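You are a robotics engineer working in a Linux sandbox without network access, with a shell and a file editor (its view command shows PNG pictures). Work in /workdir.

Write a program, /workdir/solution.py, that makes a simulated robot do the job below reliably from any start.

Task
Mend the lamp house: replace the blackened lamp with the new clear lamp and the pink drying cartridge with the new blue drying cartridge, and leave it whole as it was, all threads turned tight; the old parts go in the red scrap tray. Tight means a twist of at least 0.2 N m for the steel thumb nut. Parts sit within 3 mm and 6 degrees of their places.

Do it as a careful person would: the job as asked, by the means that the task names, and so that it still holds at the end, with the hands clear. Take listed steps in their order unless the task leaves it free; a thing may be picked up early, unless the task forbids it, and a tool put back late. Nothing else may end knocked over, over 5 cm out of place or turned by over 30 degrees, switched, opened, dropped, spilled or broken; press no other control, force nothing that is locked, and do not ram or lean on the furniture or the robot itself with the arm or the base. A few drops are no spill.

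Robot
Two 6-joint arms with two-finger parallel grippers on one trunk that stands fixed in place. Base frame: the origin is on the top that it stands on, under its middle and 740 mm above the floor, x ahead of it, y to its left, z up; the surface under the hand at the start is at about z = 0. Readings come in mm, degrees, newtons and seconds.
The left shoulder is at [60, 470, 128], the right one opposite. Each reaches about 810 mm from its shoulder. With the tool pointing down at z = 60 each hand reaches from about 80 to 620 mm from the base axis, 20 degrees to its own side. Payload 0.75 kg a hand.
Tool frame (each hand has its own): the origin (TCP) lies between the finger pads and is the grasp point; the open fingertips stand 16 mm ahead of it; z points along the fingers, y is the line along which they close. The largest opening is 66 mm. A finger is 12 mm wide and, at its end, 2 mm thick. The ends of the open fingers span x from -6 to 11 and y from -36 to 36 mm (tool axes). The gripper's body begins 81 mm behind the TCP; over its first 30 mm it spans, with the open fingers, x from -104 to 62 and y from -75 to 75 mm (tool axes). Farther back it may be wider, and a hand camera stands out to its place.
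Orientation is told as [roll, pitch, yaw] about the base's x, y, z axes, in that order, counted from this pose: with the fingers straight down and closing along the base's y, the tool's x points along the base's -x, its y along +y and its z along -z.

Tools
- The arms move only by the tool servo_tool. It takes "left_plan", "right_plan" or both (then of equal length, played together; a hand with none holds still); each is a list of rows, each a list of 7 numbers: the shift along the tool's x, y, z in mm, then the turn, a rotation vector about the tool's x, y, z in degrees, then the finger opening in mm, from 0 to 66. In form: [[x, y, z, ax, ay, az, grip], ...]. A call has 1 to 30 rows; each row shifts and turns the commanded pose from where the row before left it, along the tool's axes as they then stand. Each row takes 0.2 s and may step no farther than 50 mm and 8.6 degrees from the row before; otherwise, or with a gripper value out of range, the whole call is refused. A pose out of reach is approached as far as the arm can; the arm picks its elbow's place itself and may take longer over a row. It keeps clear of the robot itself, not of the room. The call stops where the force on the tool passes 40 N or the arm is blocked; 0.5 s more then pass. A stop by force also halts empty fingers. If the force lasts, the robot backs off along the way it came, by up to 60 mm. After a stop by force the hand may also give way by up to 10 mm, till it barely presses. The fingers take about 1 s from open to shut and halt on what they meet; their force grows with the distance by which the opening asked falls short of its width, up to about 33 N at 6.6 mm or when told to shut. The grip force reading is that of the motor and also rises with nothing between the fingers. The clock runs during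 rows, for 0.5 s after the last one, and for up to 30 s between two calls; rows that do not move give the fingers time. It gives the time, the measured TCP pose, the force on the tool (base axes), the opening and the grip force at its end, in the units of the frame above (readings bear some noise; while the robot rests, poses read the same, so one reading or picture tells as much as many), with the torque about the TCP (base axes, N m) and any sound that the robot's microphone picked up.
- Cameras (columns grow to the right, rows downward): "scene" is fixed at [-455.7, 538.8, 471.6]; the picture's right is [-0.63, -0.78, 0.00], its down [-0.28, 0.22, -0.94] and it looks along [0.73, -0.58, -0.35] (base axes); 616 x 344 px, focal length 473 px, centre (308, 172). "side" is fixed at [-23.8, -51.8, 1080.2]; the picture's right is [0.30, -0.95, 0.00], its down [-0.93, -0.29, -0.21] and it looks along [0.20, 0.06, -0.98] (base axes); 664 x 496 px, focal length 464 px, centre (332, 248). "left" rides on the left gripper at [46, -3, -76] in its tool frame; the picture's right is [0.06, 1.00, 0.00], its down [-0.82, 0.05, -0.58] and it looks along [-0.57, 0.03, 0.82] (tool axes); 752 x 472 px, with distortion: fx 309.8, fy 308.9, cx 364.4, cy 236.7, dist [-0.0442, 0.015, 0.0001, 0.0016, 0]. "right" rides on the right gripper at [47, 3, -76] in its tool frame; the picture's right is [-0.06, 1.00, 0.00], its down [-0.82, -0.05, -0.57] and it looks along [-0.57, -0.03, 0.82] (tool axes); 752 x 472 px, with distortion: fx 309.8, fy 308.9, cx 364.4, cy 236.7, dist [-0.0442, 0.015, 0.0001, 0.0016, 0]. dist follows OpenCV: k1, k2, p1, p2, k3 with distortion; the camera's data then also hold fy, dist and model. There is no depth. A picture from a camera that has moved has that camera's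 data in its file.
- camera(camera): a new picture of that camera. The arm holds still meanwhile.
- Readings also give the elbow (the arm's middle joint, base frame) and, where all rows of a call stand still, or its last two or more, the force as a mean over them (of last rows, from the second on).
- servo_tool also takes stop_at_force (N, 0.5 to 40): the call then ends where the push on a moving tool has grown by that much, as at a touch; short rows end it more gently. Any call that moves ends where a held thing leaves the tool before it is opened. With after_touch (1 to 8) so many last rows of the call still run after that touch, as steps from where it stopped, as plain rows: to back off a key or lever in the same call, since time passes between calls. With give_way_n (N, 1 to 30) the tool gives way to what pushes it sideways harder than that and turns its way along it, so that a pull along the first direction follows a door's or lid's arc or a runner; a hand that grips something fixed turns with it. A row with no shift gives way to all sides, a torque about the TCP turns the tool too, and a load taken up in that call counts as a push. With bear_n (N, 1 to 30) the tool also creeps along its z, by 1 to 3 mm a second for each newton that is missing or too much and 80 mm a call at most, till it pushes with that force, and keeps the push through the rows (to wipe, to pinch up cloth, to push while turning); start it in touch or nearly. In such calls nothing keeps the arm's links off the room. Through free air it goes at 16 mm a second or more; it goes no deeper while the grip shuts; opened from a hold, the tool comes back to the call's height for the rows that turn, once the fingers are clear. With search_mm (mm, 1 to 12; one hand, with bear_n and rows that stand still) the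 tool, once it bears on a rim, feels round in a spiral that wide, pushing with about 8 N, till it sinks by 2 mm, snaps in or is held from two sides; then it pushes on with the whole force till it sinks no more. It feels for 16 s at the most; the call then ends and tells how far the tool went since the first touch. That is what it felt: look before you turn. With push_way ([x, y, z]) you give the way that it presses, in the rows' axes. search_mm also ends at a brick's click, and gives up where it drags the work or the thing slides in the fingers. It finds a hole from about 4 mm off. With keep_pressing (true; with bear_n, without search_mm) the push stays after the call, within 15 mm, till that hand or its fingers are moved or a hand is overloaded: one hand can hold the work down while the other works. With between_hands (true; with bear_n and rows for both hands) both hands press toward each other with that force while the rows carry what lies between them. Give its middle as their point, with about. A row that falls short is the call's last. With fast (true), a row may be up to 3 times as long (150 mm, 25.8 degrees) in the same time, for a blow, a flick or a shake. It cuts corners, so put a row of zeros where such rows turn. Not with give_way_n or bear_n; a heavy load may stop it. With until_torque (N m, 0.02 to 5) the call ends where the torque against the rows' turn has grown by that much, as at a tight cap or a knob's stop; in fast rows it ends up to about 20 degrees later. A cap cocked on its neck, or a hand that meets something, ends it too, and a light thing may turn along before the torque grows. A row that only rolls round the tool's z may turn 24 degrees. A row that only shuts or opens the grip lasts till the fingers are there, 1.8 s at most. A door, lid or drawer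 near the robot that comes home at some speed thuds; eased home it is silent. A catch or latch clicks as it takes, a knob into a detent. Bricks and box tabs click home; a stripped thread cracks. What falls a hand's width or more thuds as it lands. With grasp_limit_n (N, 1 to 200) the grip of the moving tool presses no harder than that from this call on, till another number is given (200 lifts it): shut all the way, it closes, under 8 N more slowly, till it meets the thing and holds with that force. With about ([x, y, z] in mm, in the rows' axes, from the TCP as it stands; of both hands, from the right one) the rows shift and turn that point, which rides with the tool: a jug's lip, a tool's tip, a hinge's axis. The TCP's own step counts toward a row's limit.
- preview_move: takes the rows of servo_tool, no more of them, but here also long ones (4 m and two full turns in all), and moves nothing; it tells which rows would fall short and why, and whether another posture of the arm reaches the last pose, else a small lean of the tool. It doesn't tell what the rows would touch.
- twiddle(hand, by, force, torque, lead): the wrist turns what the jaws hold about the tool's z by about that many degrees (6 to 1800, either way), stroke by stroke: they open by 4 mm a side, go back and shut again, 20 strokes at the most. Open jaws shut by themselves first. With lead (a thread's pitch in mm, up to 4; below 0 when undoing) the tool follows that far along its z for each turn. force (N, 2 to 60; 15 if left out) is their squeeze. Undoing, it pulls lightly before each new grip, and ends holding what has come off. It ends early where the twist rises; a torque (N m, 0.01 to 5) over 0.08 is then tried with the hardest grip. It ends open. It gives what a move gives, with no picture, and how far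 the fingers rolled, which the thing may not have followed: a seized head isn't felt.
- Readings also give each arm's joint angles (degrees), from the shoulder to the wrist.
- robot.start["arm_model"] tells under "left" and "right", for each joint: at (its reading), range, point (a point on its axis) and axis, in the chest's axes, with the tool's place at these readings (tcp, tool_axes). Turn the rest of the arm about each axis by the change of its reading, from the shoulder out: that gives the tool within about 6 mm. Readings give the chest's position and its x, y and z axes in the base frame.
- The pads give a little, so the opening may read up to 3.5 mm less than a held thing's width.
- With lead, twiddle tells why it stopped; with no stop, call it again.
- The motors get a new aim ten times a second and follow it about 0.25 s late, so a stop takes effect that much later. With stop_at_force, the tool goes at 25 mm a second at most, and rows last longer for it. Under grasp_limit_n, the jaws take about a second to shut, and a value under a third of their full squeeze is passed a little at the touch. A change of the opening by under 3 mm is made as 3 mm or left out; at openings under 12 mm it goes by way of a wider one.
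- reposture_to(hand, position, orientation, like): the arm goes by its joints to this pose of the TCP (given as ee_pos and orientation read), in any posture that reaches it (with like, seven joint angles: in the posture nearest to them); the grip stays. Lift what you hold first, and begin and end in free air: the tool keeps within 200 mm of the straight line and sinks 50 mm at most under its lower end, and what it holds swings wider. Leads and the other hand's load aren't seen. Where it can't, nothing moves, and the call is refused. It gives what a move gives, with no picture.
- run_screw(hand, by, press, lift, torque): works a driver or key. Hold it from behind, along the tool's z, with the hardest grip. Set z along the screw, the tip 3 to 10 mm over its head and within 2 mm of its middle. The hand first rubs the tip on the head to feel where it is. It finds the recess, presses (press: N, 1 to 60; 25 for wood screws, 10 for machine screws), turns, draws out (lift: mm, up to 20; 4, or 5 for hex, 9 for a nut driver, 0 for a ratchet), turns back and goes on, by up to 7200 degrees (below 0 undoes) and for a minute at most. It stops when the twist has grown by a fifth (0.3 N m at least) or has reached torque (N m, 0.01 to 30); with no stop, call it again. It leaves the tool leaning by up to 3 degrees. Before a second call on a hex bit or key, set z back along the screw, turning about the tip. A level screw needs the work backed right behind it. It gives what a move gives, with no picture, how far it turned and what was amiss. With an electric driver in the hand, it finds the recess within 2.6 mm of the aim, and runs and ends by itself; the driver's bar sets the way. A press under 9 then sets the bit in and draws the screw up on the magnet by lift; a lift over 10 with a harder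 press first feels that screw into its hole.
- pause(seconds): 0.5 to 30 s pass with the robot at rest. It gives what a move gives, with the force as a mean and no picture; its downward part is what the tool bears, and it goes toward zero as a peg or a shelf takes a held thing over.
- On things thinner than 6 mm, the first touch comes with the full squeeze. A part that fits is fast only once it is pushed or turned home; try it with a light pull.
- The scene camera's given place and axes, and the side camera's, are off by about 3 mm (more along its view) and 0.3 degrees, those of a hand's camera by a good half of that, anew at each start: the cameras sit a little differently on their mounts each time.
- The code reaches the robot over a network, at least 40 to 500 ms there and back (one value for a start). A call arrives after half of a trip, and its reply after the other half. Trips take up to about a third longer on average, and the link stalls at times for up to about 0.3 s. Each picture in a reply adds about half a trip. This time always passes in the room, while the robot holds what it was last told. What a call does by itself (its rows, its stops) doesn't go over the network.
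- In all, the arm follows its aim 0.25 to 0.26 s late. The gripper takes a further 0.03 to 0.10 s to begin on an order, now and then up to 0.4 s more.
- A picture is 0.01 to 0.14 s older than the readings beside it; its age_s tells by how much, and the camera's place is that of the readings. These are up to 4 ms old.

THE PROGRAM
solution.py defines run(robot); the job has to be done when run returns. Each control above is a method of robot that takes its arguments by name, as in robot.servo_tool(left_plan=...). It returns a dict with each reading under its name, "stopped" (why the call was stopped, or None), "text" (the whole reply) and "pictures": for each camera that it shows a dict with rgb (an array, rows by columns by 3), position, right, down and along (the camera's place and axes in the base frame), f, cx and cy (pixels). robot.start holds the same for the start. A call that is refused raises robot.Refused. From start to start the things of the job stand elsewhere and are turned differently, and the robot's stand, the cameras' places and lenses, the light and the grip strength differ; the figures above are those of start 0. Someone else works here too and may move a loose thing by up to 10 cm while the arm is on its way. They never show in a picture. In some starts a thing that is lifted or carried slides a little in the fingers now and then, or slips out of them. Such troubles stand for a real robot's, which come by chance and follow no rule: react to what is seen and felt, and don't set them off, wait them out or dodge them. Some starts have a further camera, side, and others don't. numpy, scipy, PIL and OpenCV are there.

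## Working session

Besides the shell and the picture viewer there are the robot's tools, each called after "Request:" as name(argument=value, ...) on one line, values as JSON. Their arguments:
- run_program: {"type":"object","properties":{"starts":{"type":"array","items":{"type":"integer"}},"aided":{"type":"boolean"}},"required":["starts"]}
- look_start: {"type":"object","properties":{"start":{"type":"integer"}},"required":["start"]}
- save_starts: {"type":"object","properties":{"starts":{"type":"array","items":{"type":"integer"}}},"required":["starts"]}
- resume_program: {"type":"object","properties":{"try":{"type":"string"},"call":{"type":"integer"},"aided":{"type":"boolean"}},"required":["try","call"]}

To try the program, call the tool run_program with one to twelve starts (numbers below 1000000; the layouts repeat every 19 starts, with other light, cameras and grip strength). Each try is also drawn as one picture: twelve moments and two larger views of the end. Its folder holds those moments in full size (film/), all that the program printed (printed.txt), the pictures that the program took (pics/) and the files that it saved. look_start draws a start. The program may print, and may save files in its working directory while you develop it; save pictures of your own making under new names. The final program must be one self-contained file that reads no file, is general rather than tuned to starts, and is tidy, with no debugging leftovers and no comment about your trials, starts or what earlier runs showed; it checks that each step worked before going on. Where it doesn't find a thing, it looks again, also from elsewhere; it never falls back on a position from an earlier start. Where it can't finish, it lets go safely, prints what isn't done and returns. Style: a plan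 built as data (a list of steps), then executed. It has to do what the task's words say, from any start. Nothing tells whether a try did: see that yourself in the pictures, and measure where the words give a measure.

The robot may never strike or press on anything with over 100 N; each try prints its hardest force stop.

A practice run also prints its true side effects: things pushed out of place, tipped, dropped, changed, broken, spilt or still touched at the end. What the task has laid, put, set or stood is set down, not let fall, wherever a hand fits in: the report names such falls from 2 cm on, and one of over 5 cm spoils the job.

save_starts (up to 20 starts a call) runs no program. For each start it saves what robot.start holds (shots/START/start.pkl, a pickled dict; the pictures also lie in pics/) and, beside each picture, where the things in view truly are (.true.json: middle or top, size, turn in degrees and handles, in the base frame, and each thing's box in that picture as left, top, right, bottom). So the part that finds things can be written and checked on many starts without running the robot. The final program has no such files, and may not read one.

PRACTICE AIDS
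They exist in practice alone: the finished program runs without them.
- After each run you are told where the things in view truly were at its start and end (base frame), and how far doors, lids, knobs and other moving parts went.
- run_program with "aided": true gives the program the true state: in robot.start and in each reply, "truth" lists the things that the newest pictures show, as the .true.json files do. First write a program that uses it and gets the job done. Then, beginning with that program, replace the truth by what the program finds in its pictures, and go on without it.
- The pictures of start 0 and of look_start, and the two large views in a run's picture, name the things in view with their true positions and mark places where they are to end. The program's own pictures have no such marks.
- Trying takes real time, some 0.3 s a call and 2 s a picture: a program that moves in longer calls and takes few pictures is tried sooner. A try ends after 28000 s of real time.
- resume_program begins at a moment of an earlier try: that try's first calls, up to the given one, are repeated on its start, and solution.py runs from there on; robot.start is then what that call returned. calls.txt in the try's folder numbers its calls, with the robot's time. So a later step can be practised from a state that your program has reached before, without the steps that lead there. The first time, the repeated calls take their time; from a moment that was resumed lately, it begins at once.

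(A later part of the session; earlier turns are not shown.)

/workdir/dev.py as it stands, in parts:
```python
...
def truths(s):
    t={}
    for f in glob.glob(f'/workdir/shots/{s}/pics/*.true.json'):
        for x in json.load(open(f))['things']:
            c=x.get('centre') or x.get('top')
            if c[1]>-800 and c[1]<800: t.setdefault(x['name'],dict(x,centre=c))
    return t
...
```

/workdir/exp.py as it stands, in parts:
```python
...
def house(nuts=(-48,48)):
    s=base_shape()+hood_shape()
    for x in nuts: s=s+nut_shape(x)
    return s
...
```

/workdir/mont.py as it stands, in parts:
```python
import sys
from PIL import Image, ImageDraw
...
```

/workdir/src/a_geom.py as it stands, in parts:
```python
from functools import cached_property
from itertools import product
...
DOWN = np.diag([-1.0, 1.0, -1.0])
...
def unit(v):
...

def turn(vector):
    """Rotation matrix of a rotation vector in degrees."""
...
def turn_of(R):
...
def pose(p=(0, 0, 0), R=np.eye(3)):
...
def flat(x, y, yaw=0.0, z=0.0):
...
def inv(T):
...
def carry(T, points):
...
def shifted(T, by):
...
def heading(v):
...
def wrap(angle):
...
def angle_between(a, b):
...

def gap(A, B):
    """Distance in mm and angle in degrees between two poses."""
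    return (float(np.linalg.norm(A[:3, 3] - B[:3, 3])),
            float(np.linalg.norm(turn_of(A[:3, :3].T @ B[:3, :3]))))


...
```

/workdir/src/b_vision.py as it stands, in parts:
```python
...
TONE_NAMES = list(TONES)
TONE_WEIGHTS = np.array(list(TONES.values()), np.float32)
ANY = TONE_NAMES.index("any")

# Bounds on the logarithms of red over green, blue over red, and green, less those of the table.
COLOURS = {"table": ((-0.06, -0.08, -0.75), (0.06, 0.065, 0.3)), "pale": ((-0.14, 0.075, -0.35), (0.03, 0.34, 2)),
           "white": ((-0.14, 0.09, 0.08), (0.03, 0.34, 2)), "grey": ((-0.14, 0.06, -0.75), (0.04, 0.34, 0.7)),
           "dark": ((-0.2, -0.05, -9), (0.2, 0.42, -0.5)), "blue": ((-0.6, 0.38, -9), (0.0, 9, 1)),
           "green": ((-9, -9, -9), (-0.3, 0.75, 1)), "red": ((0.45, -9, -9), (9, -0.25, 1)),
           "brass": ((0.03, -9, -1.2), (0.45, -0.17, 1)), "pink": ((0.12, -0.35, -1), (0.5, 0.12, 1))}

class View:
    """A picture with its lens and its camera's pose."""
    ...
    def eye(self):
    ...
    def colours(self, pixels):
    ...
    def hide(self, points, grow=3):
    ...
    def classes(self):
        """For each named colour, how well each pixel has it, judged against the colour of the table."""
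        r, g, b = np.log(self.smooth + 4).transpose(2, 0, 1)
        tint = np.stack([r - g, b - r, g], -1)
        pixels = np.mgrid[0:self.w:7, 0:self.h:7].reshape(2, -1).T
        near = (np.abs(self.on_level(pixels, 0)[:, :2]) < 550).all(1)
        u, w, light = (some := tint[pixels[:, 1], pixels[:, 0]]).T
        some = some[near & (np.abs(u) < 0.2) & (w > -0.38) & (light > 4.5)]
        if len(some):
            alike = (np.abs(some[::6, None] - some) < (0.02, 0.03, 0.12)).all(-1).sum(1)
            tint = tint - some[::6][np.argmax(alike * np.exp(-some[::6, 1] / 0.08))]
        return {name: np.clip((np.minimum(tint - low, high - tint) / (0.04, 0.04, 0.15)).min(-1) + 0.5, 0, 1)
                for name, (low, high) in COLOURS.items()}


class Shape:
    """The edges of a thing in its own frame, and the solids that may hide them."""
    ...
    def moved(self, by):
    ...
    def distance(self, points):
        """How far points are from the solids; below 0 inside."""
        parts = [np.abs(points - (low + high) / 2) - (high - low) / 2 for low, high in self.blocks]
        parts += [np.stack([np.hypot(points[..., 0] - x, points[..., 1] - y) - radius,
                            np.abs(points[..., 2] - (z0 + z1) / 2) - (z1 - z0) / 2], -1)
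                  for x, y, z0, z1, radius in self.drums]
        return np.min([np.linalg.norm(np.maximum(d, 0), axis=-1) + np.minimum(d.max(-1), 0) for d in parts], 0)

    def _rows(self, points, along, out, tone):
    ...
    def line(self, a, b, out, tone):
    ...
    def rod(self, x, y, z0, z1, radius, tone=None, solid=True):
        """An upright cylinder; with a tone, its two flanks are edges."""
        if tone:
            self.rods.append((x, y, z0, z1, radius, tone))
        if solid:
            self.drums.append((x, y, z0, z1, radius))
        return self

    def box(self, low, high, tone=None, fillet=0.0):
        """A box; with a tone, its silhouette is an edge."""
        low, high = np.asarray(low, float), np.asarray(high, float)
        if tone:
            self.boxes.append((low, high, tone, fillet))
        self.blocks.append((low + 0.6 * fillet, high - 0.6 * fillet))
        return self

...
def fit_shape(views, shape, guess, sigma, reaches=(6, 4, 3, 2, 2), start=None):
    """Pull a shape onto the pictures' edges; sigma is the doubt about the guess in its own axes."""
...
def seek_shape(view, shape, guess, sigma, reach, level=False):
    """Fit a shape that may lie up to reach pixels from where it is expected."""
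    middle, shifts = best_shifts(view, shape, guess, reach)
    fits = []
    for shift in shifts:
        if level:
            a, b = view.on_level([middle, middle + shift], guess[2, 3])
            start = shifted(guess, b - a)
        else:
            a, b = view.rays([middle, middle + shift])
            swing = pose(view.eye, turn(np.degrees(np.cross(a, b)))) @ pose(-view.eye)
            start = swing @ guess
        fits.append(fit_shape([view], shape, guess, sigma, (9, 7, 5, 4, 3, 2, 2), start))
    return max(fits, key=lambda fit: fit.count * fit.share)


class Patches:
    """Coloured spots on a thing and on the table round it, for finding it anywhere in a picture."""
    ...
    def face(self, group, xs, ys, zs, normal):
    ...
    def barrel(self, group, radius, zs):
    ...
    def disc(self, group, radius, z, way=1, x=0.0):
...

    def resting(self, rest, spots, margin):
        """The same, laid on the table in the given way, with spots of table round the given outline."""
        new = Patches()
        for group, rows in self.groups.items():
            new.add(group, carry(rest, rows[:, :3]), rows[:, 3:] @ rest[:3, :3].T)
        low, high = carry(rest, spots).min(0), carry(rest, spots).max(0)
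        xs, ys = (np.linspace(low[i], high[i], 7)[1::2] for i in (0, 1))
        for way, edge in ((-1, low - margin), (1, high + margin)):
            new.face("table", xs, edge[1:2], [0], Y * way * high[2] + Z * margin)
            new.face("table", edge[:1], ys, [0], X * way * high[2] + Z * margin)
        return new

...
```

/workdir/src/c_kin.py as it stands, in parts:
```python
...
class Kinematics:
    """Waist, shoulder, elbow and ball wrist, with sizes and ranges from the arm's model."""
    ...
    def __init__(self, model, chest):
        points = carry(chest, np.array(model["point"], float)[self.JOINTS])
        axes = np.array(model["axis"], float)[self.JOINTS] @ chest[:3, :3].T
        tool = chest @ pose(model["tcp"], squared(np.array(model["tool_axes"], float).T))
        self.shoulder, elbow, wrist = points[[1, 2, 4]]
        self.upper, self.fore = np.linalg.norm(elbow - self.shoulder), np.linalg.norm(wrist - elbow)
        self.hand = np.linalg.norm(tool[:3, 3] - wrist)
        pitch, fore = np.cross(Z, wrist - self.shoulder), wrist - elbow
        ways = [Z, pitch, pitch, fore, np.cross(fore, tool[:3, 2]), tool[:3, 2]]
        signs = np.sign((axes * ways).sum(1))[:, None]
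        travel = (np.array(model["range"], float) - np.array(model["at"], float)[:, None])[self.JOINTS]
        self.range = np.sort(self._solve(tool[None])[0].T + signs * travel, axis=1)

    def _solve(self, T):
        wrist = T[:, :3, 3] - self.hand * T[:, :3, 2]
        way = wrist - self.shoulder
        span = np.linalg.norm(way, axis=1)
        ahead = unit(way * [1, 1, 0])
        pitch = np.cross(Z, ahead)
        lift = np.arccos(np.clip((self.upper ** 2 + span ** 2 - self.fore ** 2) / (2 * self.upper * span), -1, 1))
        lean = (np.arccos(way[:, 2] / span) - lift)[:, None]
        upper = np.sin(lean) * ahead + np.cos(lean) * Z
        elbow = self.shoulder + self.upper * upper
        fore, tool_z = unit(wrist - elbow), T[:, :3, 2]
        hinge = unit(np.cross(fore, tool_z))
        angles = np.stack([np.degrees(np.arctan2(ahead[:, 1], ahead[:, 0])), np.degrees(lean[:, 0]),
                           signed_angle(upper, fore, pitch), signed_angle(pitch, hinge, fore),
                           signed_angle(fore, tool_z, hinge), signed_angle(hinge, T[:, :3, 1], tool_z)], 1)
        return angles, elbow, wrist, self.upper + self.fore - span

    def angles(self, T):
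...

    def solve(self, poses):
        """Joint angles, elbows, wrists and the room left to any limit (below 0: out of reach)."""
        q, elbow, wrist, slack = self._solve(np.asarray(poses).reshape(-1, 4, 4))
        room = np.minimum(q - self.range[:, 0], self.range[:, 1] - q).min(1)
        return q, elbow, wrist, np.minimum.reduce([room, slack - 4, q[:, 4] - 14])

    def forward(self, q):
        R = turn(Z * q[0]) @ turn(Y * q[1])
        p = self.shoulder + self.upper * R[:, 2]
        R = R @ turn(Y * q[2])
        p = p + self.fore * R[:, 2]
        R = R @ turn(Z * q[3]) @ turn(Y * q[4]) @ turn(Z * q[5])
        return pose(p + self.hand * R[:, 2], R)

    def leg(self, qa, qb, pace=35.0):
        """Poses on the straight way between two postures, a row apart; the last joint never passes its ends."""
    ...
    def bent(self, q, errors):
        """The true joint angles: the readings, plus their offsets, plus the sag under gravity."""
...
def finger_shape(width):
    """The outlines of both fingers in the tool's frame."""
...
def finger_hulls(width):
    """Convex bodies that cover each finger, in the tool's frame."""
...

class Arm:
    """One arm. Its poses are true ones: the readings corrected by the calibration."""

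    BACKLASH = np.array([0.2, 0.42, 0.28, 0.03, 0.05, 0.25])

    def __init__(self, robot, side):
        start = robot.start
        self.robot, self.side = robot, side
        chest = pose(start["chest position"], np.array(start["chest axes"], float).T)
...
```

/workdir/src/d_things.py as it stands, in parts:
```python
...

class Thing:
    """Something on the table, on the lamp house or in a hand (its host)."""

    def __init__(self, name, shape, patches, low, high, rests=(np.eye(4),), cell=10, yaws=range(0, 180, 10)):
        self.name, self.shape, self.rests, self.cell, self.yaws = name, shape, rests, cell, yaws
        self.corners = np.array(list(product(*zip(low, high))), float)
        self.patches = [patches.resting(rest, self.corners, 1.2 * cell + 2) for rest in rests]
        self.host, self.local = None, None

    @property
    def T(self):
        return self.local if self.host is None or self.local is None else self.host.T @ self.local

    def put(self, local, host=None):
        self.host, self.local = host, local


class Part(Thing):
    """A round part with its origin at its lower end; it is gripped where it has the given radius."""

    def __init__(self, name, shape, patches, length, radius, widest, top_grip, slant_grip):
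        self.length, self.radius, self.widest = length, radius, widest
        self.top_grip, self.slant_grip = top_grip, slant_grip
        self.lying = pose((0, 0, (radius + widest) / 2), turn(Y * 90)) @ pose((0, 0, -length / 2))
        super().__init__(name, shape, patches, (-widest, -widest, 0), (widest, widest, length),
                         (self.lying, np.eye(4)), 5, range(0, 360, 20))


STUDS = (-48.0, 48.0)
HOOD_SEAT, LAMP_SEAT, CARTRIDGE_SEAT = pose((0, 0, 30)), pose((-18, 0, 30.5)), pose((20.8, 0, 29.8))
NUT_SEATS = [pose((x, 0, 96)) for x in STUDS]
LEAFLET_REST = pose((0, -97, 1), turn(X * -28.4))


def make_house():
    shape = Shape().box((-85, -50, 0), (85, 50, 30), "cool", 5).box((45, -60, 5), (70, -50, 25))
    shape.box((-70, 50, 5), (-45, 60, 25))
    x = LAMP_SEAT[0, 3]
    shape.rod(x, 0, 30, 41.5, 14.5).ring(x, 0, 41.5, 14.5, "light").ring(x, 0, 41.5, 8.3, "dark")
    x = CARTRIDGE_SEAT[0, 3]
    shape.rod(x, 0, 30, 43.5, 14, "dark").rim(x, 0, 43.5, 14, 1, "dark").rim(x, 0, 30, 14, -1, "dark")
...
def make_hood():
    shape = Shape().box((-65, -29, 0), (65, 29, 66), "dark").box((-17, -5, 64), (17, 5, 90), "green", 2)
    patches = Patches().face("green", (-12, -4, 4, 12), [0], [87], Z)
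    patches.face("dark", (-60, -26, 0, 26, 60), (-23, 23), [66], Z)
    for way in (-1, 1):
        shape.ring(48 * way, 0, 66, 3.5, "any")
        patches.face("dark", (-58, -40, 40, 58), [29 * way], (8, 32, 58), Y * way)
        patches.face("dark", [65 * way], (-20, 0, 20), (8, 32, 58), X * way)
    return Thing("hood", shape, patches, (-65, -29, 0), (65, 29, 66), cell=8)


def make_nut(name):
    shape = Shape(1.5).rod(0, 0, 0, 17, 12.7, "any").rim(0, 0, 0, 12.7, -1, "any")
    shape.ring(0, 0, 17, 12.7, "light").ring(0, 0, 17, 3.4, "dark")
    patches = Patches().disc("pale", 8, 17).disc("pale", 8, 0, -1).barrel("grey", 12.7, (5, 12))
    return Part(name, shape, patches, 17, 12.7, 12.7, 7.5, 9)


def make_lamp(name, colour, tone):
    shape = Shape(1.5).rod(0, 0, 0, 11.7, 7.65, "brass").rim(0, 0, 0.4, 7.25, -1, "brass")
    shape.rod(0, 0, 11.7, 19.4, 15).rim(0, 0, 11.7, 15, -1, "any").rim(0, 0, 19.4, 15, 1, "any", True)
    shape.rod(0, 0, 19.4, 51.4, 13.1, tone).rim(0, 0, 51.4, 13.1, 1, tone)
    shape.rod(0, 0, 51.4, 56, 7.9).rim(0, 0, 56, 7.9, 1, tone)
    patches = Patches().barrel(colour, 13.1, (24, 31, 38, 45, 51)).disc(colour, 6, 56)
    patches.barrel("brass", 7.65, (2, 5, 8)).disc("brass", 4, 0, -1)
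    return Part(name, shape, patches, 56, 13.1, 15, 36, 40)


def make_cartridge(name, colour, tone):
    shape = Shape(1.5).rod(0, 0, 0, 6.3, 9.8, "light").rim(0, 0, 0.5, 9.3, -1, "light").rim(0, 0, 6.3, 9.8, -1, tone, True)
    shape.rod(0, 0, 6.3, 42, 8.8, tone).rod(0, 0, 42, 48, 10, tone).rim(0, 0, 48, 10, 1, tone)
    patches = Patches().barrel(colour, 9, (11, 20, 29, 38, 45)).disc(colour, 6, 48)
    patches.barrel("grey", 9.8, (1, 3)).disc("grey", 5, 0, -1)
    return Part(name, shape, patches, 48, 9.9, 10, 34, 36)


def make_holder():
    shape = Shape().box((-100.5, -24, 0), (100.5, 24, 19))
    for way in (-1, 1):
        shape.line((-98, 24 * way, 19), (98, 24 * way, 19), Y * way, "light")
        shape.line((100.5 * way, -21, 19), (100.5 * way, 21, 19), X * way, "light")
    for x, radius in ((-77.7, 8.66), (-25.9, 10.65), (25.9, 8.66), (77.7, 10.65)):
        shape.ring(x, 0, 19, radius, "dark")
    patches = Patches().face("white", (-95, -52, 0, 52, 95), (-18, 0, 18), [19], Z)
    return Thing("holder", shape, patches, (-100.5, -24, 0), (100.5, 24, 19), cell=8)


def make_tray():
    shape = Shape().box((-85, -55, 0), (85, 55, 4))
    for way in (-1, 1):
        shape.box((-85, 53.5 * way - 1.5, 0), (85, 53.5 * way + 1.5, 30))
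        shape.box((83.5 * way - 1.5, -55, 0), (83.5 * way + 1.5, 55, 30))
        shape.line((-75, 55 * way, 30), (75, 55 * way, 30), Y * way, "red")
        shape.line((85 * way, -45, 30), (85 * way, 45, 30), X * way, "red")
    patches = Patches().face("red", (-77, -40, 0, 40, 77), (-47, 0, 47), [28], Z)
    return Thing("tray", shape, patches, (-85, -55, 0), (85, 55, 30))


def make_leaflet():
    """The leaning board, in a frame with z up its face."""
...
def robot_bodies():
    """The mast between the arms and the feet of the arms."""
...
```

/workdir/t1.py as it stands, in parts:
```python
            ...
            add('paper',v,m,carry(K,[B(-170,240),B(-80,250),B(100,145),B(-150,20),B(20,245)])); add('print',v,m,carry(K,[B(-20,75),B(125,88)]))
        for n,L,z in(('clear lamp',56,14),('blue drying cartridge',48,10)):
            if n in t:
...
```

```bash
cd /workdir && python3 - <<'E'
p='src/b_vision.py'; s=open(p).read()
s=s.replace('''    def box(self, low, high, tone=None, fillet=0.0):''','''    def box(self, low, high, tone=None, fillet=0.0, solid=True):''')
s=s.replace('''        self.blocks.append((low + 0.6 * fillet, high - 0.6 * fillet))
''','''        if solid:
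            self.blocks.append((low + 0.6 * fillet, high - 0.6 * fillet))
''')
s=s.replace('''        return {name: np.clip((np.minimum(tint - low, high - tint) / (0.04, 0.04, 0.15)).min(-1) + 0.5, 0, 1)
                for name, (low, high) in COLOURS.items()}
''','''        maps = {name: np.clip((np.minimum(tint - low, high - tint) / (0.04, 0.04, 0.15)).min(-1) + 0.5, 0, 1)
                for name, (low, high) in COLOURS.items()}
        return dict(maps, ground=np.maximum(maps["table"], maps["red"]))
''')
s=s.replace('''           "brass": ((0.03''','''           "dim": ((-0.14, 0.075, -9), (0.03, 0.4, -0.05)),
           "brass": ((0.03''')
s=s.replace('def resting(self, rest, spots, margin):','def resting(self, rest, spots, margin, ground):').replace('new.face("table", ','new.face(ground, ')
s=s.replace('''        """How far points are from the solids; below 0 inside."""
        parts = [np.abs(points - (low + high) / 2) - (high - low) / 2 for low, high in self.blocks]
        parts += [np.stack([np.hypot(points[..., 0] - x, points[..., 1] - y) - radius,
                            np.abs(points[..., 2] - (z0 + z1) / 2) - (z1 - z0) / 2], -1)
                  for x, y, z0, z1, radius in self.drums]
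        return np.min([np.linalg.norm(np.maximum(d, 0), axis=-1) + np.minimum(d.max(-1), 0) for d in parts], 0)
''','''        """How far points are from the solids, up to FAR; below 0 inside."""
        bounds = np.array(self.blocks + [((x - r, y - r, z0), (x + r, y + r, z1)) for x, y, z0, z1, r in self.drums])
        near = ((points > bounds.min((0, 1)) - FAR) & (points < bounds.max((0, 1)) + FAR)).all(-1)
        p, result = points[near], np.full(points.shape[:-1], FAR)
        parts = [np.abs(p - (low + high) / 2) - (high - low) / 2 for low, high in self.blocks]
        parts += [np.c_[np.hypot(p[:, 0] - x, p[:, 1] - y) - r, np.abs(p[:, 2] - (z0 + z1) / 2) - (z1 - z0) / 2]
                  for x, y, z0, z1, r in self.drums]
        result[near] = np.min([np.linalg.norm(np.maximum(d, 0), axis=1) + np.minimum(d.max(1), 0) for d in parts], 0)
        return np.minimum(result, FAR)
''')
s=s.replace('ANY = TONE_NAMES.index("any")\n','ANY = TONE_NAMES.index("any")\nFAR = 90.0\n')
open(p,'w').write(s)

p='src/c_kin.py'; s=open(p).read()
a=s.index('    def solve(self, poses):'); b=s.index('    def forward(self, q):')
s=s[:a]+s[b:]
s=s.replace('self._solve(','self.solve(').replace('    def _solve(self, T):\n','    def solve(self, T):\n        """Joint angles, elbows and wrists for a stack of poses."""\n')
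s=s.replace('return angles, elbow, wrist, self.upper + self.fore - span','return angles, elbow, wrist')
s=s[:s.index('class Arm:')]
s+='''def hand_spheres(width):
    """Centres and radii, with a margin, of spheres that cover the fingers and the hand."""
    rows = []
    for z in (15, 10, 4, -4, -14, -26, -40, -58, -74):
        back = min(16 - z, 56)
        inner, outer = 1 + 0.09 * back, 1.5 + (0.42 * back if z > -30 else 38)
        rows += [(x, side * (width / 2 + y), z, 1 + 0.06 * back) for side in (-1, 1) for y in (inner, outer)
                 for x in (-1 - 0.36 * back, 3, 7.5 + 0.2 * back)]
    rows += [(x, y, -93, 19) for x in (-23, 0, 23) for y in np.linspace(-63, 63, 7)]
    rows += [(54, 0, -86, 19), (-84, 0, -122, 32), (-52, 0, -122, 32), (-95, 12, -111, 17), (-95, -12, -111, 17)]
    return np.array(rows + [(0, 0, z, 47) for z in (-130, -165, -200)], float)


class Hitch(Exception):
    """Something went otherwise than planned, and the step has to look again."""


class Arm:
    """One arm. Its poses are true ones: the readings corrected by the calibration."""

    FRICTION = np.array([0.2, 0.42, 0.28, 0.03, 0.05, 0.25])

    def __init__(self, robot, side):
        start = robot.start
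        self.robot, self.side = robot, side
        chest = pose(start["chest position"], np.array(start["chest axes"], float).T)
        self.kin = Kinematics(start["arm_model"][side], chest)
        self.errors = np.zeros(8)
        self.take(start)
        self.aim, self.grip = self.read, self.width
        self.told_mount = self.mount = inv(self.read) @ View(start["pictures"][side]).T
        self.home = pose(self.kin.shoulder + (210, 0, 180), DOWN)

    def take(self, reply):
        R = Rotation.from_euler("xyz", reply[self.side + "_orientation"], degrees=True).as_matrix()
        self.read = pose(reply[self.side + "_ee_pos"], R @ DOWN)
        self.width = reply[self.side + "_gripper_width"]
        self.force = np.array(reply[self.side + "_force"], float)
        self.stopped, self.text = reply.get("stopped"), reply.get("text", "")

    @property
    def q(self):
        return self.kin.angles(self.read)

    @property
    def posture(self):
        return self.kin.bent(self.q, self.errors)

    @property
    def T(self):
        return self.kin.forward(self.posture)

    def readings_for(self, posture):
        return 2 * posture - self.kin.bent(posture, self.errors)

    def reach(self, poses):
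        """Postures, elbows, wrists, and the degrees left to the nearest limit (below 0: out of reach)."""
        q, elbow, wrist = self.kin.solve(np.reshape(poses, (-1, 4, 4)))
        told = q - self.errors[:6]
        limits = np.minimum(told - self.kin.range[:, 0], self.kin.range[:, 1] - told).min(1) - 4
        stretch = np.minimum(q[:, 2], told[:, 2]) - 13
        return q, elbow, wrist, np.minimum.reduce([limits, stretch, told[:, 4] - 14, 110 - np.abs(told[:, 3])])

    def spun(self, T, spin):
        """The pose T, rolled till the last joint stands at the given angle."""
        return T @ pose(R=turn(Z * (spin + self.errors[5] - self.kin.angles(T)[5])))

    def bodies(self):
        _, elbow, wrist, _ = self.reach(self.T)
        links = ((self.kin.shoulder, elbow[0], 45), (elbow[0], wrist[0], 42), (wrist[0], self.T[:3, 3], 55))
        return [(Shape().rod(0, 0, 0, np.linalg.norm(b - a), radius), pose(a, swing(Z, b - a))) for a, b, radius in links]

    def play(self, aims, **options):
        """Run through commanded poses, one row each."""
        for first in range(0, len(aims), 30):
            rows = []
            for aim in aims[first:first + 30]:
                step = inv(self.aim) @ aim
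                rows.append([float(v) for v in (*step[:3, 3], *turn_of(step[:3, :3]), self.grip)])
                self.aim = aim
            self.take(self.robot.servo_tool(**{self.side + "_plan": rows}, **options))
            if self.stopped or "bear_n" in options:
                self.aim = self.read
            if self.stopped:
                break

    def drive(self, goals, lean, pace, free=True, **options):
        """Go through joint readings, the last one overshot by lean to overcome the joints' friction."""
        aims = [self.aim]
        for q in goals[:-1] + [goals[-1] + lean]:
            aims += self.kin.leg(self.kin.angles(aims[-1]), q, pace)
        self.play(aims[1:] + aims[-1:] * 2, **options)
        if self.stopped and not options:
            raise Hitch(f"the {self.side} arm was stopped: {self.stopped}")
        if free and not self.stopped:
            aim = self.kin.angles(self.aim)
            aim += 0.75 * (self.q + lean - aim) * (np.abs(lean) > 0.9 * self.FRICTION)
            self.aim = self.kin.forward(np.clip(aim, self.q - 1.5 * self.FRICTION, self.q + 1.5 * self.FRICTION))

    def follow(self, postures, pace=30.0, **options):
        goals = [self.readings_for(q) for q in postures]
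        way = goals[-1] - (goals[-2] if len(goals) > 1 else self.q)
        self.drive(goals, np.clip(way / 0.3, -1, 1) * self.FRICTION, pace, **options)

    def go(self, goal, pace=20.0, **options):
        """Move straight to a true pose."""
        q, _, _, room = self.reach(goal)
        if room[0] < -4:
            raise Hitch(f"a pose is out of the {self.side} arm's reach")
        self.follow(q, pace, **options)

    def settle(self, goal, within=0.7, point=(0, 0, 0), height=1.5, pace=20.0, tries=8):
        """Bring a point of the tool to where it would be in the goal pose, in spite of the joints' friction."""
        self.go(goal, pace)
        target = self.readings_for(self.kin.angles(goal))
        for tried in range(tries):
            miss = carry(goal, point) - carry(self.T, point)
            slack = 1.0 if tried < tries / 2 else 1.4
            if np.hypot(*miss[:2]) < within * slack and abs(miss[2]) < height * slack and gap(goal, self.T)[1] < 1.2:
                return
            way = target - self.q
            move = np.abs(way) > 0.07 * np.array([1, 1, 1, 1.8, 1.8, 3])
            self.drive([np.where(move, target, self.kin.angles(self.aim))], np.sign(way) * self.FRICTION * move, pace)

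    def jaws(self, width):
        self.grip = float(width)
        self.play([self.aim] * 4)

    def roll(self, angle, rise=0.0, rest=1, **options):
        """Turn the last joint alone, and tell how far it went."""
        before, n = self.q[5], int(np.ceil(abs(angle) / 22))
        aims = [shifted(self.aim, Z * rise * t) @ pose(R=turn(Z * angle * t)) for t in (np.arange(n) + 1) / n]
        self.play(aims + aims[-1:] * rest, **options)
        return self.q[5] - before

    def bear(self, way, force, rows=8, **options):
        """Push along a direction of the base frame, creeping on for as long as the work yields."""
        self.play([self.aim] * rows, bear_n=force, push_way=[float(v) for v in self.read[:3, :3].T @ self.told(way)], **options)

    def told(self, way):
        """A true direction as the readings have it."""
        return unit(self.kin.forward(self.readings_for(self.kin.angles(shifted(self.T, way))))[:3, 3]
                    - self.kin.forward(self.readings_for(self.posture))[:3, 3])

    def look(self):
        """A picture from the hand, placed by the calibration, with the fingers masked."""
        view = View(self.robot.camera(camera=self.side)["pictures"][self.side])
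        self.read = view.T @ inv(self.told_mount)
        view.T = self.T @ self.mount
        for hull in finger_hulls(self.width):
            view.hide(carry(self.T, hull), 3)
        return view

    def find_fingers(self):
        """Learn how the camera sits on its mount from where it sees the fingers."""
        view = View(self.robot.camera(camera=self.side)["pictures"][self.side])
        view.T = self.told_mount
        fit = seek_shape(view, finger_shape(self.width), np.eye(4), (2, 2, 2, 0.05, 0.05, 0.05), 18)
        if fit.share > 0.8:
            self.mount = inv(fit.T) @ self.told_mount
        return fit.share > 0.8
'''
open(p,'w').write(s)

p='src/a_geom.py'; s=open(p).read()
s=s.replace('''def gap(A, B):''','''def swing(a, b):
    """The least rotation that takes the direction a to b."""
    return turn(unit(np.cross(a, b)) * angle_between(a, b))


def gap(A, B):''')
open(p,'w').write(s)
p='src/b_vision.py'; s=open(p).read()
s=s.replace('''            swing = pose(view.eye, turn(np.degrees(np.cross(a, b)))) @ pose(-view.eye)
            start = swing @ guess''','''            start = pose(view.eye, swing(a, b)) @ pose(-view.eye) @ guess''')
open(p,'w').write(s)

p='src/d_things.py'; s=open(p).read()
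a=s.index('class Thing:'); b=s.index('STUDS =')
s=s[:a]+'''class Thing:
    """Something that stands free, or is carried by a host: the lamp house or a hand."""

    GROUND = "table"

    def __init__(self, name, shape, patches, low, high, rests=(np.eye(4),), cell=10, yaws=range(0, 180, 10)):
        self.name, self.shape, self.rests, self.cell, self.yaws = name, shape, rests, cell, yaws
        self.low, self.high = np.array(low, float), np.array(high, float)
        self.corners = np.array(list(product(*zip(low, high))), float)
        self.patches = [patches.resting(rest, self.corners, 1.2 * cell + 2, self.GROUND) for rest in rests]
        self.host, self.local, self.floor = None, None, 0.0

    @property
    def T(self):
        return self.local if self.host is None else self.host.T @ self.local

    @property
    def known(self):
        return self.local is not None and (not isinstance(self.host, Thing) or self.host.known)

    @property
    def middle(self):
        return carry(self.T, (self.low + self.high) / 2)

    def put(self, local, host=None):
        self.host, self.local = host, local

    def resting(self):
        """The number of the way in which it rests, and its place (x, y, yaw) on the table."""
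        way = int(np.argmin([abs(rest[2, 2] - self.T[2, 2]) for rest in self.rests]))
        rest = self.rests[way]
        if abs(rest[2, 2]) < 0.5:
            return way, np.r_[self.middle[:2], heading(self.T[:3, 2])]
        level = self.T @ inv(rest)
        return way, np.r_[level[:2, 3], heading(level[:3, 0])]


class Grasp:
    """The tool's pose in a part's frame, and how far the jaws open for it."""

    def __init__(self, T, opening, cost=0.0):
        self.T, self.opening, self.cost = T, opening, cost


class Part(Thing):
    """A round part with its origin at its lower end, gripped from above or aslant."""

    GROUND = "ground"
    SPINS = range(0, 360, 15)

    def __init__(self, name, shape, patches, length, width, widest, tips, middle, pad=2.5):
        self.width = width
        lying = pose((0, 0, (width + widest) / 4), turn(Y * 90) @ turn(Z * 180)) @ pose((0, 0, -length / 2))
        super().__init__(name, shape, patches, (-widest / 2, -widest / 2, 0), (widest / 2, widest / 2, length),
                         (np.eye(4), lying), 5, range(0, 360, 20))
        self.grasps = [Grasp(pose((pad, 0, tips + 16), DOWN), width + 10)]
        for slant, roll, cost in ((55, 180, 0), (45, 180, 0.3), (45, 0, 0.3), (66, 180, 0.5), (90, 0, 1), (90, 180, 1)):
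            depth = max(17.5 - width / 2 + 6 * np.cos(np.radians(slant)), 6)
            held = pose(Z * middle, turn(Y * slant) @ DOWN @ turn(Z * roll)) @ pose((-3, 0, -depth))
            self.grasps.append(Grasp(held, widest + 12, cost))


class Hood(Thing):
    SPINS = (0,)
    width = 10.0
    grasps = [Grasp(flat(0, 0, yaw) @ pose((2, 0, 88), DOWN), 26) for yaw in (0, 180)]


'''+s[b:]
s=s.replace('return Thing("hood"','return Hood("hood"')
s=s.replace('Part(name, shape, patches, 17, 12.7, 12.7, 7.5, 9)','Part(name, shape, patches, 17, 25.4, 25.4, 7.5, 10, 1.5)')
s=s.replace('Part(name, shape, patches, 56, 13.1, 15, 36, 40)','Part(name, shape, patches, 56, 26.4, 30, 36, 40)')
s=s.replace('Part(name, shape, patches, 48, 9.9, 10, 34, 36)','Part(name, shape, patches, 48, 19.6, 20, 32, 35)')
s=s.replace('''    patches = Patches().barrel(colour, 13.1, (24, 31, 38, 45, 51)).disc(colour, 6, 56)
    patches.barrel("brass", 7.65, (2, 5, 8)).disc("brass", 4, 0, -1)
''','''    patches = Patches().barrel("brass", 7.65, (2, 5, 8)).disc("brass", 4, 0, -1)
    patches.barrel(colour, 13.1, (24, 31, 38, 45, 51)).disc(colour, 6, 56)
''')
s=s.replace('''(-18, 0, 18), [19], Z)
''','''(-18, 0, 18), [19], Z)
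    patches.face("dim", (-77.7, -25.9, 25.9, 77.7), (-2, 2), [19], Z)
''')
s=s.replace('''    shape = Shape().box((-85, -55, 0), (85, 55, 4))
''','''    shape = Shape().box((-85, -55, 0), (85, 55, 2)).box((-85, -55, 0), (85, 55, 30), "red", 4, solid=False)
''').replace('''        shape.line((-75, 55 * way, 30), (75, 55 * way, 30), Y * way, "red")
        shape.line((85 * way, -45, 30), (85 * way, 45, 30), X * way, "red")
''','')
open(p,'w').write(s)
E
cat > src/e_room.py <<'E'


# ------------------------------------------------------------------ the room: where things are, and the ways between them

class Site:
    """A pose for a part: on a thing that then carries it (host) or on the table, with the lift that clears it."""

    def __init__(self, T, host=None, lift=45.0, cost=0.0, floor=0.0):
        self.T, self.host, self.lift, self.cost, self.floor = T, host, lift, cost, floor


class Hop:
    """One carry of a part: the arm, the grasp, and the tool's poses at the start and at the site."""

    def __init__(self, arm, grasp, start, site, end, last):
        self.arm, self.grasp, self.start, self.site, self.end, self.last = arm, grasp, start, site, end, last


class Room:
    BACK_OFF = 65.0

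    def __init__(self, arms):
        self.arms, self.fixed, self.taken = arms, robot_bodies(), []
        self.leaflet, self.tray, self.house, self.holder = make_leaflet(), make_tray(), make_house(), make_holder()
        self.hood, self.nuts = make_hood(), [make_nut("thumb nut") for _ in STUDS]
        self.old_lamp, self.new_lamp = make_lamp("blackened lamp", "dark", "dark"), make_lamp("clear lamp", "grey", "cool")
        self.old_cartridge = make_cartridge("pink cartridge", "pink", "red")
        self.new_cartridge = make_cartridge("blue cartridge", "blue", "blue")
        self.things = [self.leaflet, self.tray, self.house, self.holder, self.new_cartridge, self.new_lamp,
                       self.hood, *self.nuts, self.old_lamp, self.old_cartridge]
        for thing, seat in zip(self.things[6:], (HOOD_SEAT, *NUT_SEATS, LAMP_SEAT, CARTRIDGE_SEAT)):
            thing.put(seat, self.house)

    def carried_by(self, host):
        return [thing for thing in self.things if thing.host is host]

    def whole(self, thing):
        """The shape of a thing together with what sits on it."""
        return sum((part.shape.moved(part.local[:3, 3]) for part in self.carried_by(thing)), thing.shape)

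    def bodies(self, without=(), held=False):
        return self.fixed + [(thing.shape, thing.T) for thing in self.things if thing.known and thing not in without
                             and thing.host not in without and (held or not isinstance(thing.host, Arm))]

    def distance(self, points, without=()):
        return np.min([shape.distance(carry(inv(T), points)) for shape, T in self.bodies(without)], 0)

    # ---- seeing

    def prepare(self, views, thing):
        """Tell the views what may stand in front of a thing."""
        for view in views:
            links = [body for arm in self.arms if np.linalg.norm(arm.T[:3, 3] - view.eye) > 150 for body in arm.bodies()]
            view.blockers = self.bodies([thing], True) + links

    def search(self, thing, views, near=None, within=np.inf):
        """Look for a thing anywhere on the table, or near a place, by its colours."""
        def allowed(xy):
            ok = (np.abs(xy - (150, 0)) < (620, 560)).all(1)
            if thing is not self.leaflet:
                ok &= self.distance(np.c_[xy, np.full(len(xy), 12.0)], [thing]) > 4
            return ok if near is None else ok & (np.linalg.norm(xy - near[:2], axis=1) < within)

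        self.prepare(views, thing)
        found = [patches.search(views, thing.cell, thing.yaws, allowed) for patches in thing.patches]
        way = int(np.argmax([evidence for _, evidence in found]))
        place, evidence = found[way]
        if evidence < 0.33:
            return False
        if thing.known and thing.yaws[-1] < 180 and abs(wrap(place[2] - thing.resting()[1][2])) > 90:
            place[2] += 180
        in_tray = thing is not self.tray and self.in_tray(place)
        thing.floor = TRAY_FLOOR * in_tray
        thing.put(flat(*place, thing.floor) @ thing.rests[way])
        if not isinstance(thing, Part):
            fit = fit_shape(views, self.whole(thing), thing.T, (8, 8, 0.1, 0.05, 0.05, 4) if thing is not self.leaflet else (8, 6, 3, 0.05, 2, 3))
            thing.put(fit.T if fit.share > 0.45 else thing.T)
        return True

    def in_tray(self, place):
        return self.tray.known and bool((np.abs(carry(inv(self.tray.T), np.r_[place[:2], 0])[:2]) < (82, 52)).all())

    def evidence(self, thing, views):
        """How strongly each of the views bears out that a thing is still in its place."""
        self.prepare(views, thing)
        way, place = thing.resting()
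        places = place + np.array([(x, y, 0) for x, y in product((-4, 0, 4), repeat=2)])
        return np.array([thing.patches[way].evidence(view, places, True).max() for view in views])

    def refit(self, thing, view, reach=14, doubt=(5, 5, 2, 0.7, 0.7, 4)):
        """Measure a free thing's pose by its edges in a hand's picture."""
        self.prepare([view], thing)
        way, place = thing.resting()
        rest = thing.rests[way]
        guess = flat(*place, thing.floor) @ rest
        sigma = np.abs(np.reshape(doubt, (2, 3)) @ rest[:3, :3]).ravel()
        fit = seek_shape(view, self.whole(thing), guess, sigma, reach, level=True)
        log("refit", thing.name, fit, guess)
        if fit.share < 0.45 or fit.count < 14:
            return False
        thing.put(fit.T)
        return True

    # ---- moving clear of things

    def clearance(self, arm, poses, width, load=None, without=()):
        """For each pose of the tool: the posture, the degrees to the joints' limits, and the free space round the arm."""
        q, elbow, wrist, room = arm.reach(poses)
        spheres = hand_spheres(width)
        fingers = spheres[:, 3] < 10
        if load is not None:
            grid = product(*(np.linspace(a, b, 2 + int((b - a) / 25)) for a, b in zip(load.low, load.high)))
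            spheres = np.vstack([spheres, [(*carry(load.local, p), 0) for p in grid]])
            fingers = np.r_[fingers, np.ones(len(spheres) - len(fingers), bool)]
        ok = room > -4
        T, t = np.reshape(poses, (-1, 4, 4))[ok], np.linspace(0.15, 1, 6)[:, None]
        points = np.concatenate([spheres[:, :3] @ T[:, :3, :3].transpose(0, 2, 1) + T[:, None, :3, 3],
                                 wrist[ok, None] + t * (elbow - wrist)[ok, None]], 1)
        radii, fingers = np.r_[spheres[:, 3], np.full(6, 55.0)], np.r_[fingers, np.zeros(6, bool)]
        low = points[..., 2] - radii
        free = np.full(len(q), -99.0)
        free[ok] = np.minimum(self.distance(points, without) - radii, np.where(fingers & (low > -0.5), low + 10, low)).min(1)
        return q, room, free

    def route(self, arm, goal):
        """Postures that lead the arm and its load to a pose, clear of all that is known."""
        load = next(iter(self.carried_by(arm)), None)
        width = max(arm.width, arm.grip)

        def steps(a, b):
            far, angle = gap(arm.kin.forward(np.r_[a[:5], 0]), arm.kin.forward(np.r_[b[:5], 0]))
            n = int(max(1.15 * far / 28, (1.1 * angle + abs(a[5] - b[5])) / 7.5, np.abs(a - b)[:5].max() / 7)) + 1
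            return list(np.linspace(a, b, n + 1)[1:])

        def free(postures):
            _, room, space = self.clearance(arm, [arm.kin.forward(q) for q in postures], width, load)
            return np.where(room > -3, space, -99)

        def clear(a, b):
            path = steps(a, b)
            tool = np.array([arm.kin.forward(q)[:3, 3] for q in path])
            need = np.minimum(*(np.minimum(space - 1 + 0.25 * np.linalg.norm(tool - T[:3, 3], axis=1), 24)
                                for space, T in zip(ends, (arm.T, goal))))
            return (free(path) > need).all()

        start, end = arm.posture, arm.kin.angles(goal)
        ends = np.maximum(free([start, end]), -5)
        if clear(start, end):
            return steps(start, end)
        random = np.random.default_rng(1)
        onward, backward = [start], [end]
        for tried in range(160):
            scatter = 0.25 + tried / 50
            vias = []
            for side, other in ((start, end), (end, start)):
                q = side + random.uniform(0, 0.6) * (other - side) * random.integers(0, 2, 6).clip(tried % 2)
                T = shifted(arm.kin.forward(q), random.normal((0, 0, 110), 45, 3) * scatter)
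                vias.append(arm.kin.angles(T))
            for via, own, others in zip(vias, (onward, backward), (backward, onward)):
                if free([via])[0] > 15 and clear(own[0], via):
                    own.append(via)
                    for partner in others[:1] + others[1:][-3:]:
                        if clear(via, partner):
                            first, second = (via, partner) if own is onward else (partner, via)
                            corners = [start, first, second, end]
                            return [q for a, b in zip(corners, corners[1:]) if a is not b for q in steps(a, b)]
        raise Hitch(f"no free way for the {arm.side} arm")

    def vantages(self, arm, target, distance):
        """Free poses from which the hand's camera has a place in view, and their postures."""
        outward = heading(target - arm.kin.shoulder)
        tilts = [np.zeros(3)] + [turn(Z * (outward + way)) @ Y * -tilt for way, tilt in
                                 ((0, 25), (0, 45), (60, 35), (-60, 35), (100, 30), (-100, 30), (180, 15))]
        poses = np.array([pose(target, turn(tilt) @ turn(Z * (outward + yaw)) @ DOWN) @ pose((8, 0, -distance))
                          for tilt in tilts for yaw in range(-135, 136, 45)])
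        q, room, free = self.clearance(arm, poses, 66)
        good = (room > 6) & (free > 28)
        return poses[good], q[good]

    # ---- where parts can be set down, and how they get there

    def spots(self, part):
        """Free places on the table, which surely extends between the things that stand on it."""
        feet = [(x, y) for x in (-120, 140) for y in (-470, 470)]
        outline = np.vstack([feet] + [carry(thing.T, thing.corners)[:, :2] for thing in self.things
                                      if thing.known and thing.host is None])
        hull = cv2.convexHull(outline.astype(np.float32))
        radius = max(np.hypot(*part.high[:2]), 28)
        grid = np.array([(x, y, 15.0) for x in range(-300, 640, 30) for y in range(-360, 361, 30)
                         if cv2.pointPolygonTest(hull, (x, y), True) > radius - 10])
        space = self.distance(grid, [part]) - radius
        keep = (space > 12) & np.array([not self.in_tray(p) and all(np.linalg.norm(p[:2] - t) > 45 for t in self.taken) for p in grid])
        return grid[keep] * (1, 1, 0), space[keep]

    def table_sites(self, part, costs, count, lying=False):
        """The best free sites on the table, by the given cost of their places."""
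        spots, space = self.spots(part)
        total = costs(spots) + np.clip((45 - space) / 15, 0, 3)
        yaws = range(0, 360, 45) if lying or part is self.hood else (0,)
        return [Site(flat(*spots[i, :2], yaw) @ part.rests[lying], cost=total[i])
                for i in np.argsort(total)[:count] for yaw in yaws]

    def tray_sites(self, part):
        sites = []
        for x, y, yaw in product((-48, -24, 0, 24, 48), (-18, 0, 18), range(0, 360, 30)):
            for rest, cost in zip(part.rests, (12.0, 0.0)):
                T = self.tray.T @ flat(x, y, yaw, TRAY_FLOOR) @ rest
                if (cost == 0 or yaw == 0) and self.distance(carry(T, np.outer(np.linspace(0, 1, 5), Z * part.high[2]))
                                                             + Z * 14, [part]).min() > part.high[0] + 6:
                    sites.append(Site(T, lift=50, cost=cost + (48 - abs(x)) / 40, floor=TRAY_FLOOR))
        return sites

    def house_site(self, part, seat):
        return Site(self.house.T @ seat, self.house, 36.0 if part in self.nuts else 88.0)

    def access(self, arm, part, grasp, sites):
        """For each site, the cost of holding the part there in this grasp, and the tool's pose."""
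        numbers, tools = zip(*[(i, site.T @ SPUN[spin] @ grasp.T) for i, site in enumerate(sites)
                               for spin in (part.SPINS if site.T[2, 2] > 0.7 else (0,))])
        numbers, tools = np.array(numbers), np.array(tools)
        lifts = np.array([site.lift for site in sites])[numbers, None] * Z
        shifts = [0 * lifts, lifts, -self.BACK_OFF * tools[:, :3, 2], 0.4 * lifts, -0.4 * self.BACK_OFF * tools[:, :3, 2]]
        cost, posture = np.where(tools[:, 2, 2] < -0.25, grasp.cost, np.inf), np.zeros((len(tools), 6))
        for k, shift in enumerate(shifts):
            alive = np.flatnonzero(np.isfinite(cost))
            if len(alive):
                poses = tools[alive]
                poses[:, :3, 3] += shift[alive]
                q, room, free = self.clearance(arm, poses, grasp.opening, without=[part])
                posture[alive] = q if k == 0 else posture[alive]
                tight = np.clip(1 - room / 20, 0, 1) ** 2 + 2 * np.clip(1 - free / 14, 0, 1) ** 2
                cost[alive] += np.where((room > 0) & (free > 0) & (np.abs(q - posture[alive]).max(1) < 60), tight, np.inf)
        cost += np.abs(posture[:, 5]) / 400 + np.abs(posture[:, 3]) / 100
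        best = [np.flatnonzero(numbers == i)[np.argmin(cost[numbers == i])] for i in range(len(sites))]
        return cost[best], tools[best]

    def plan(self, part, goals, house_arm, held=None):
        """The first hop of the best way to a goal: at once, or through one or two regrasps on the table."""
        def costs(spots):
            return sum(np.linalg.norm(spots[:, :2] - p[:2], axis=1) for p in (part.middle, goals[0].T[:3, 3])) / 250

        @lru_cache(maxsize=None)
        def layer(name):
            if name == "start":
                return [self.house_site(part, part.local) if part.host is self.house else Site(part.T)]
            if name == "goal":
                return goals
            standing = self.table_sites(part, costs, 60)
            return standing if name == "standing" else standing + self.table_sites(part, costs, 25, True)

        @lru_cache(maxsize=None)
        def table(option, name):
            (arm, grasp), sites = option, layer(name)
            barred = not sites or (sites[0].host is self.house and (arm is not house_arm or grasp.T[2, 2] > -0.99))
            if barred:
                return np.full(max(len(sites), 1), np.inf), None
            cost, tools = self.access(arm, part, grasp, sites)
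            return cost + np.array([site.cost for site in sites]) / 2, tools

        def after(names):
            """For each site of the first layer, the cost of going on from there through the others."""
            if len(names) == 1:
                return 0.0
            onward = {option: (table(option, names[1])[0] + after(names[1:])).min() for option in options}
            return np.min([table(o, names[0])[0] + 5 + onward[o] for o in options if np.isfinite(onward[o])]
                          or [np.inf], 0)

        options = list(product(self.arms, part.grasps))
        firsts = {held: 0.0} if held else {option: table(option, "start")[0][0] for option in options}
        firsts = {option: cost for option, cost in firsts.items() if np.isfinite(cost)}
        ways = [("goal",)] + ([("standing", "goal"), ("any", "goal"), ("any", "standing", "goal")] if isinstance(part, Part) else [])
        best, least = None, np.inf
        for names in ways:
            if least > 5 * len(names) + 3 and firsts:
                onward = after(names)
                for option, first in firsts.items():
                    cost, tools = table(option, names[0])
                    i = int(np.argmin(cost + onward))
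                    if first + (cost + onward)[i] < least:
                        least = first + (cost + onward)[i]
                        start = None if held else table(option, "start")[1][0]
                        best = Hop(*option, start, layer(names[0])[i], tools[i], len(names) == 1)
        log("plan", part.name, best, least)
        return best
E
python3 - <<'E'
p='/workdir/src/d_things.py'; s=open(p).read()
s=s.replace('LEAFLET_REST = pose','TRAY_FLOOR = 4.0\nSPUN = {spin: flat(0, 0, spin) for spin in Part.SPINS}\nLEAFLET_REST = pose')
open(p,'w').write(s)
p='/workdir/src/a_geom.py'; s=open(p).read()
s=s.replace('import cached_property','import cached_property, lru_cache')
open(p,'w').write(s)
E
cat > t2.py <<'E'
from dev import *
load(globals(),'abcde')
import time
np.set_printoptions(suppress=True,linewidth=170,precision=1)
def log(*a): pass
cams=sys.argv[1].split(',')
for s in map(int,sys.argv[2].split(',')) if len(sys.argv)>2 else range(39):
    st=pickle.load(open(f'shots/{s}/start.pkl','rb')); t=truths(s)
    class R: start=st
    room=Room([Arm(R,h) for h in('left','right')])
    views=[View(st['pictures'][c]) for c in cams]; row=[]; t0=time.time()
    for th,n in zip(room.things,('leaflet','lamp scrap','lamp hood','spares holder','blue drying cartridge','clear lamp')):
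        if not room.search(th,views): row.append('none'); continue
        w,p=th.resting(); e=room.evidence(th,views).max()
        x=t.get(n); d='?' if x is None else '%d'%(np.hypot(*(p[:2]-x['centre'][:2])))+('/%d'%(abs(wrap(2*(p[2]-x['yaw'])))/2) if not isinstance(th,Part) else 'SL'[w])
        row.append('%.2f:%s'%(e,d)+('*' if x and np.hypot(*(p[:2]-x['centre'][:2]))>15 else ''))
    print(s,' '.join('%-10s'%r for r in row),'%.0fs'%(time.time()-t0))
    if len(cams)==2 and s<19: pickle.dump([th.local for th in room.things[:6]],open(f'v/lay{s}.pkl','wb'))
E
(python3 t2.py scene,side 0,1,2,3,4,5,6,7,8,9,10,11,12,13,14,15,16,17,18 > v/o1.txt 2>&1 &  python3 t2.py scene 19,20,21,22,23,24,25,26,27,28,29,30,31,32,33,34,35,36,37 > v/o2.txt 2>&1; wait); cat v/o1.txt v/o2.txt
```

```text
0 0.73:4/2   0.83:5/0   0.81:4/0   0.83:5/0   0.82:2L    0.73:13L   8s
1 0.77:9/0   0.83:6/0   0.83:4/0   0.68:4/0   0.79:7L    0.83:5L    9s
2 0.68:13/0  0.59:14/0  0.83:1/0   0.83:2/0   0.73:4L    0.74:4L    8s
3 0.72:8/1   0.83:2/0   0.83:0/0   0.83:2/0   0.83:2L    0.83:1L    8s
4 0.65:2/0   0.80:9/0   0.82:3/0   0.83:4/0   0.83:0L    0.82:2L    8s
5 0.71:5/0   0.67:9/3   0.83:3/0   0.83:3/0   0.72:3L    0.81:4L    10s
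6 0.68:?     0.83:1/0   0.78:3/0   0.83:3/0   0.79:2L    0.83:2L    8s
7 0.60:?     0.83:4/0   0.83:1/0   0.83:?     0.83:4L    0.69:8S    8s
8 0.79:3/0   0.83:3/0   0.62:1/0   0.83:2/0   0.81:2L    0.82:3L    9s
9 0.74:5/0   0.83:0/0   0.83:1/0   0.83:3/0   0.79:4L    0.83:2L    8s
10 0.74:10/0  0.83:7/0   0.83:5/0   0.82:3/1   0.80:6L    0.83:3L    9s
11 0.72:4/0   0.83:5/0   0.83:1/0   0.83:2/0   0.82:365S* 0.83:2L    7s
12 0.61:11/2  0.72:5/0   0.83:2/0   0.83:2/0   0.81:3L    0.76:6L    8s
13 0.76:16/0* 0.83:7/0   0.83:5/0   0.68:5/0   0.79:8L    0.83:8L    8s
14 0.83:1/0   0.83:4/0   0.83:1/0   0.83:2/0   0.83:3L    0.83:3L    8s
15 0.80:1/0   0.83:2/0   0.82:0/0   0.83:1/0   0.83:1L    0.83:2L    7s
16 0.58:4/3   0.59:7/0   0.83:3/0   0.83:5/0   0.83:4L    0.81:9L    9s
17 0.65:6/0   0.83:4/0   0.83:2/0   0.83:4/0   0.81:1L    0.83:3L    8s
18 0.79:11/0  0.83:1/0   0.83:1/0   0.83:1/0   0.78:3L    0.83:4L    9s
19 0.74:5/2   0.78:5/4   0.79:8/0   none       0.83:10L   0.49:276L* 3s
20 0.68:127/63* 0.76:6/1   0.80:10/0  0.38:7/0   0.81:14L   0.71:13L   4s
21 0.61:429/41* 0.60:82/22* 0.77:2/47  0.56:24/0* 0.78:630S* 0.51:144L* 4s
22 0.65:10/0  0.83:7/0   0.73:3/2   0.71:4/0   0.83:3L    0.83:5L    4s
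23 0.62:154/22* 0.83:10/0  0.78:17/0* 0.45:108/0* none       0.80:44L*  4s
24 0.77:2/1   0.83:4/0   0.78:1/0   0.71:2/0   0.70:6L    0.83:3S    4s
25 0.62:?     0.83:15/0* 0.77:7/0   0.53:13/0  0.83:6L    0.68:22L*  4s
26 0.63:?     0.46:50/1* 0.77:3/0   0.59:?     0.83:7L    0.60:11L   3s
27 0.78:?     0.83:8/0   0.38:13/1  0.62:7/0   0.78:12L   0.75:11L   3s
28 0.73:1/0   0.54:10/0  0.79:3/0   0.83:5/0   0.80:576S* 0.83:6L    4s
29 0.76:21/3* 0.83:?     0.72:13/2  0.75:15/0* 0.48:17L*  0.83:16L*  4s
30 0.73:7/0   0.83:19/0* 0.79:15/0* 0.66:20/0* 0.80:32L*  none       5s
31 0.55:121/50* 0.76:2/0   0.83:1/0   0.45:517/20* 0.75:3L    0.83:4L    4s
32 0.71:13/3  0.76:37/25* 0.75:1/1   0.40:477/59* 0.81:437S* none       3s
33 0.65:?     0.60:8/0   0.62:42/76* 0.42:522/33* 0.71:3L    0.35:327L* 3s
34 0.82:0/0   0.76:28/24* 0.80:4/0   0.66:5/0   0.64:585L* 0.83:8L    3s
35 0.74:25/0* 0.83:5/0   0.77:6/39  0.62:6/0   0.67:15L*  0.48:271L* 4s
36 0.68:133/74* 0.80:7/0   0.75:32/21* 0.61:10/0  0.81:9L    0.71:11L   4s
37 0.64:7/1   0.83:4/0   0.66:10/15 0.37:6/1   0.83:5L    0.39:311L* 4s
```

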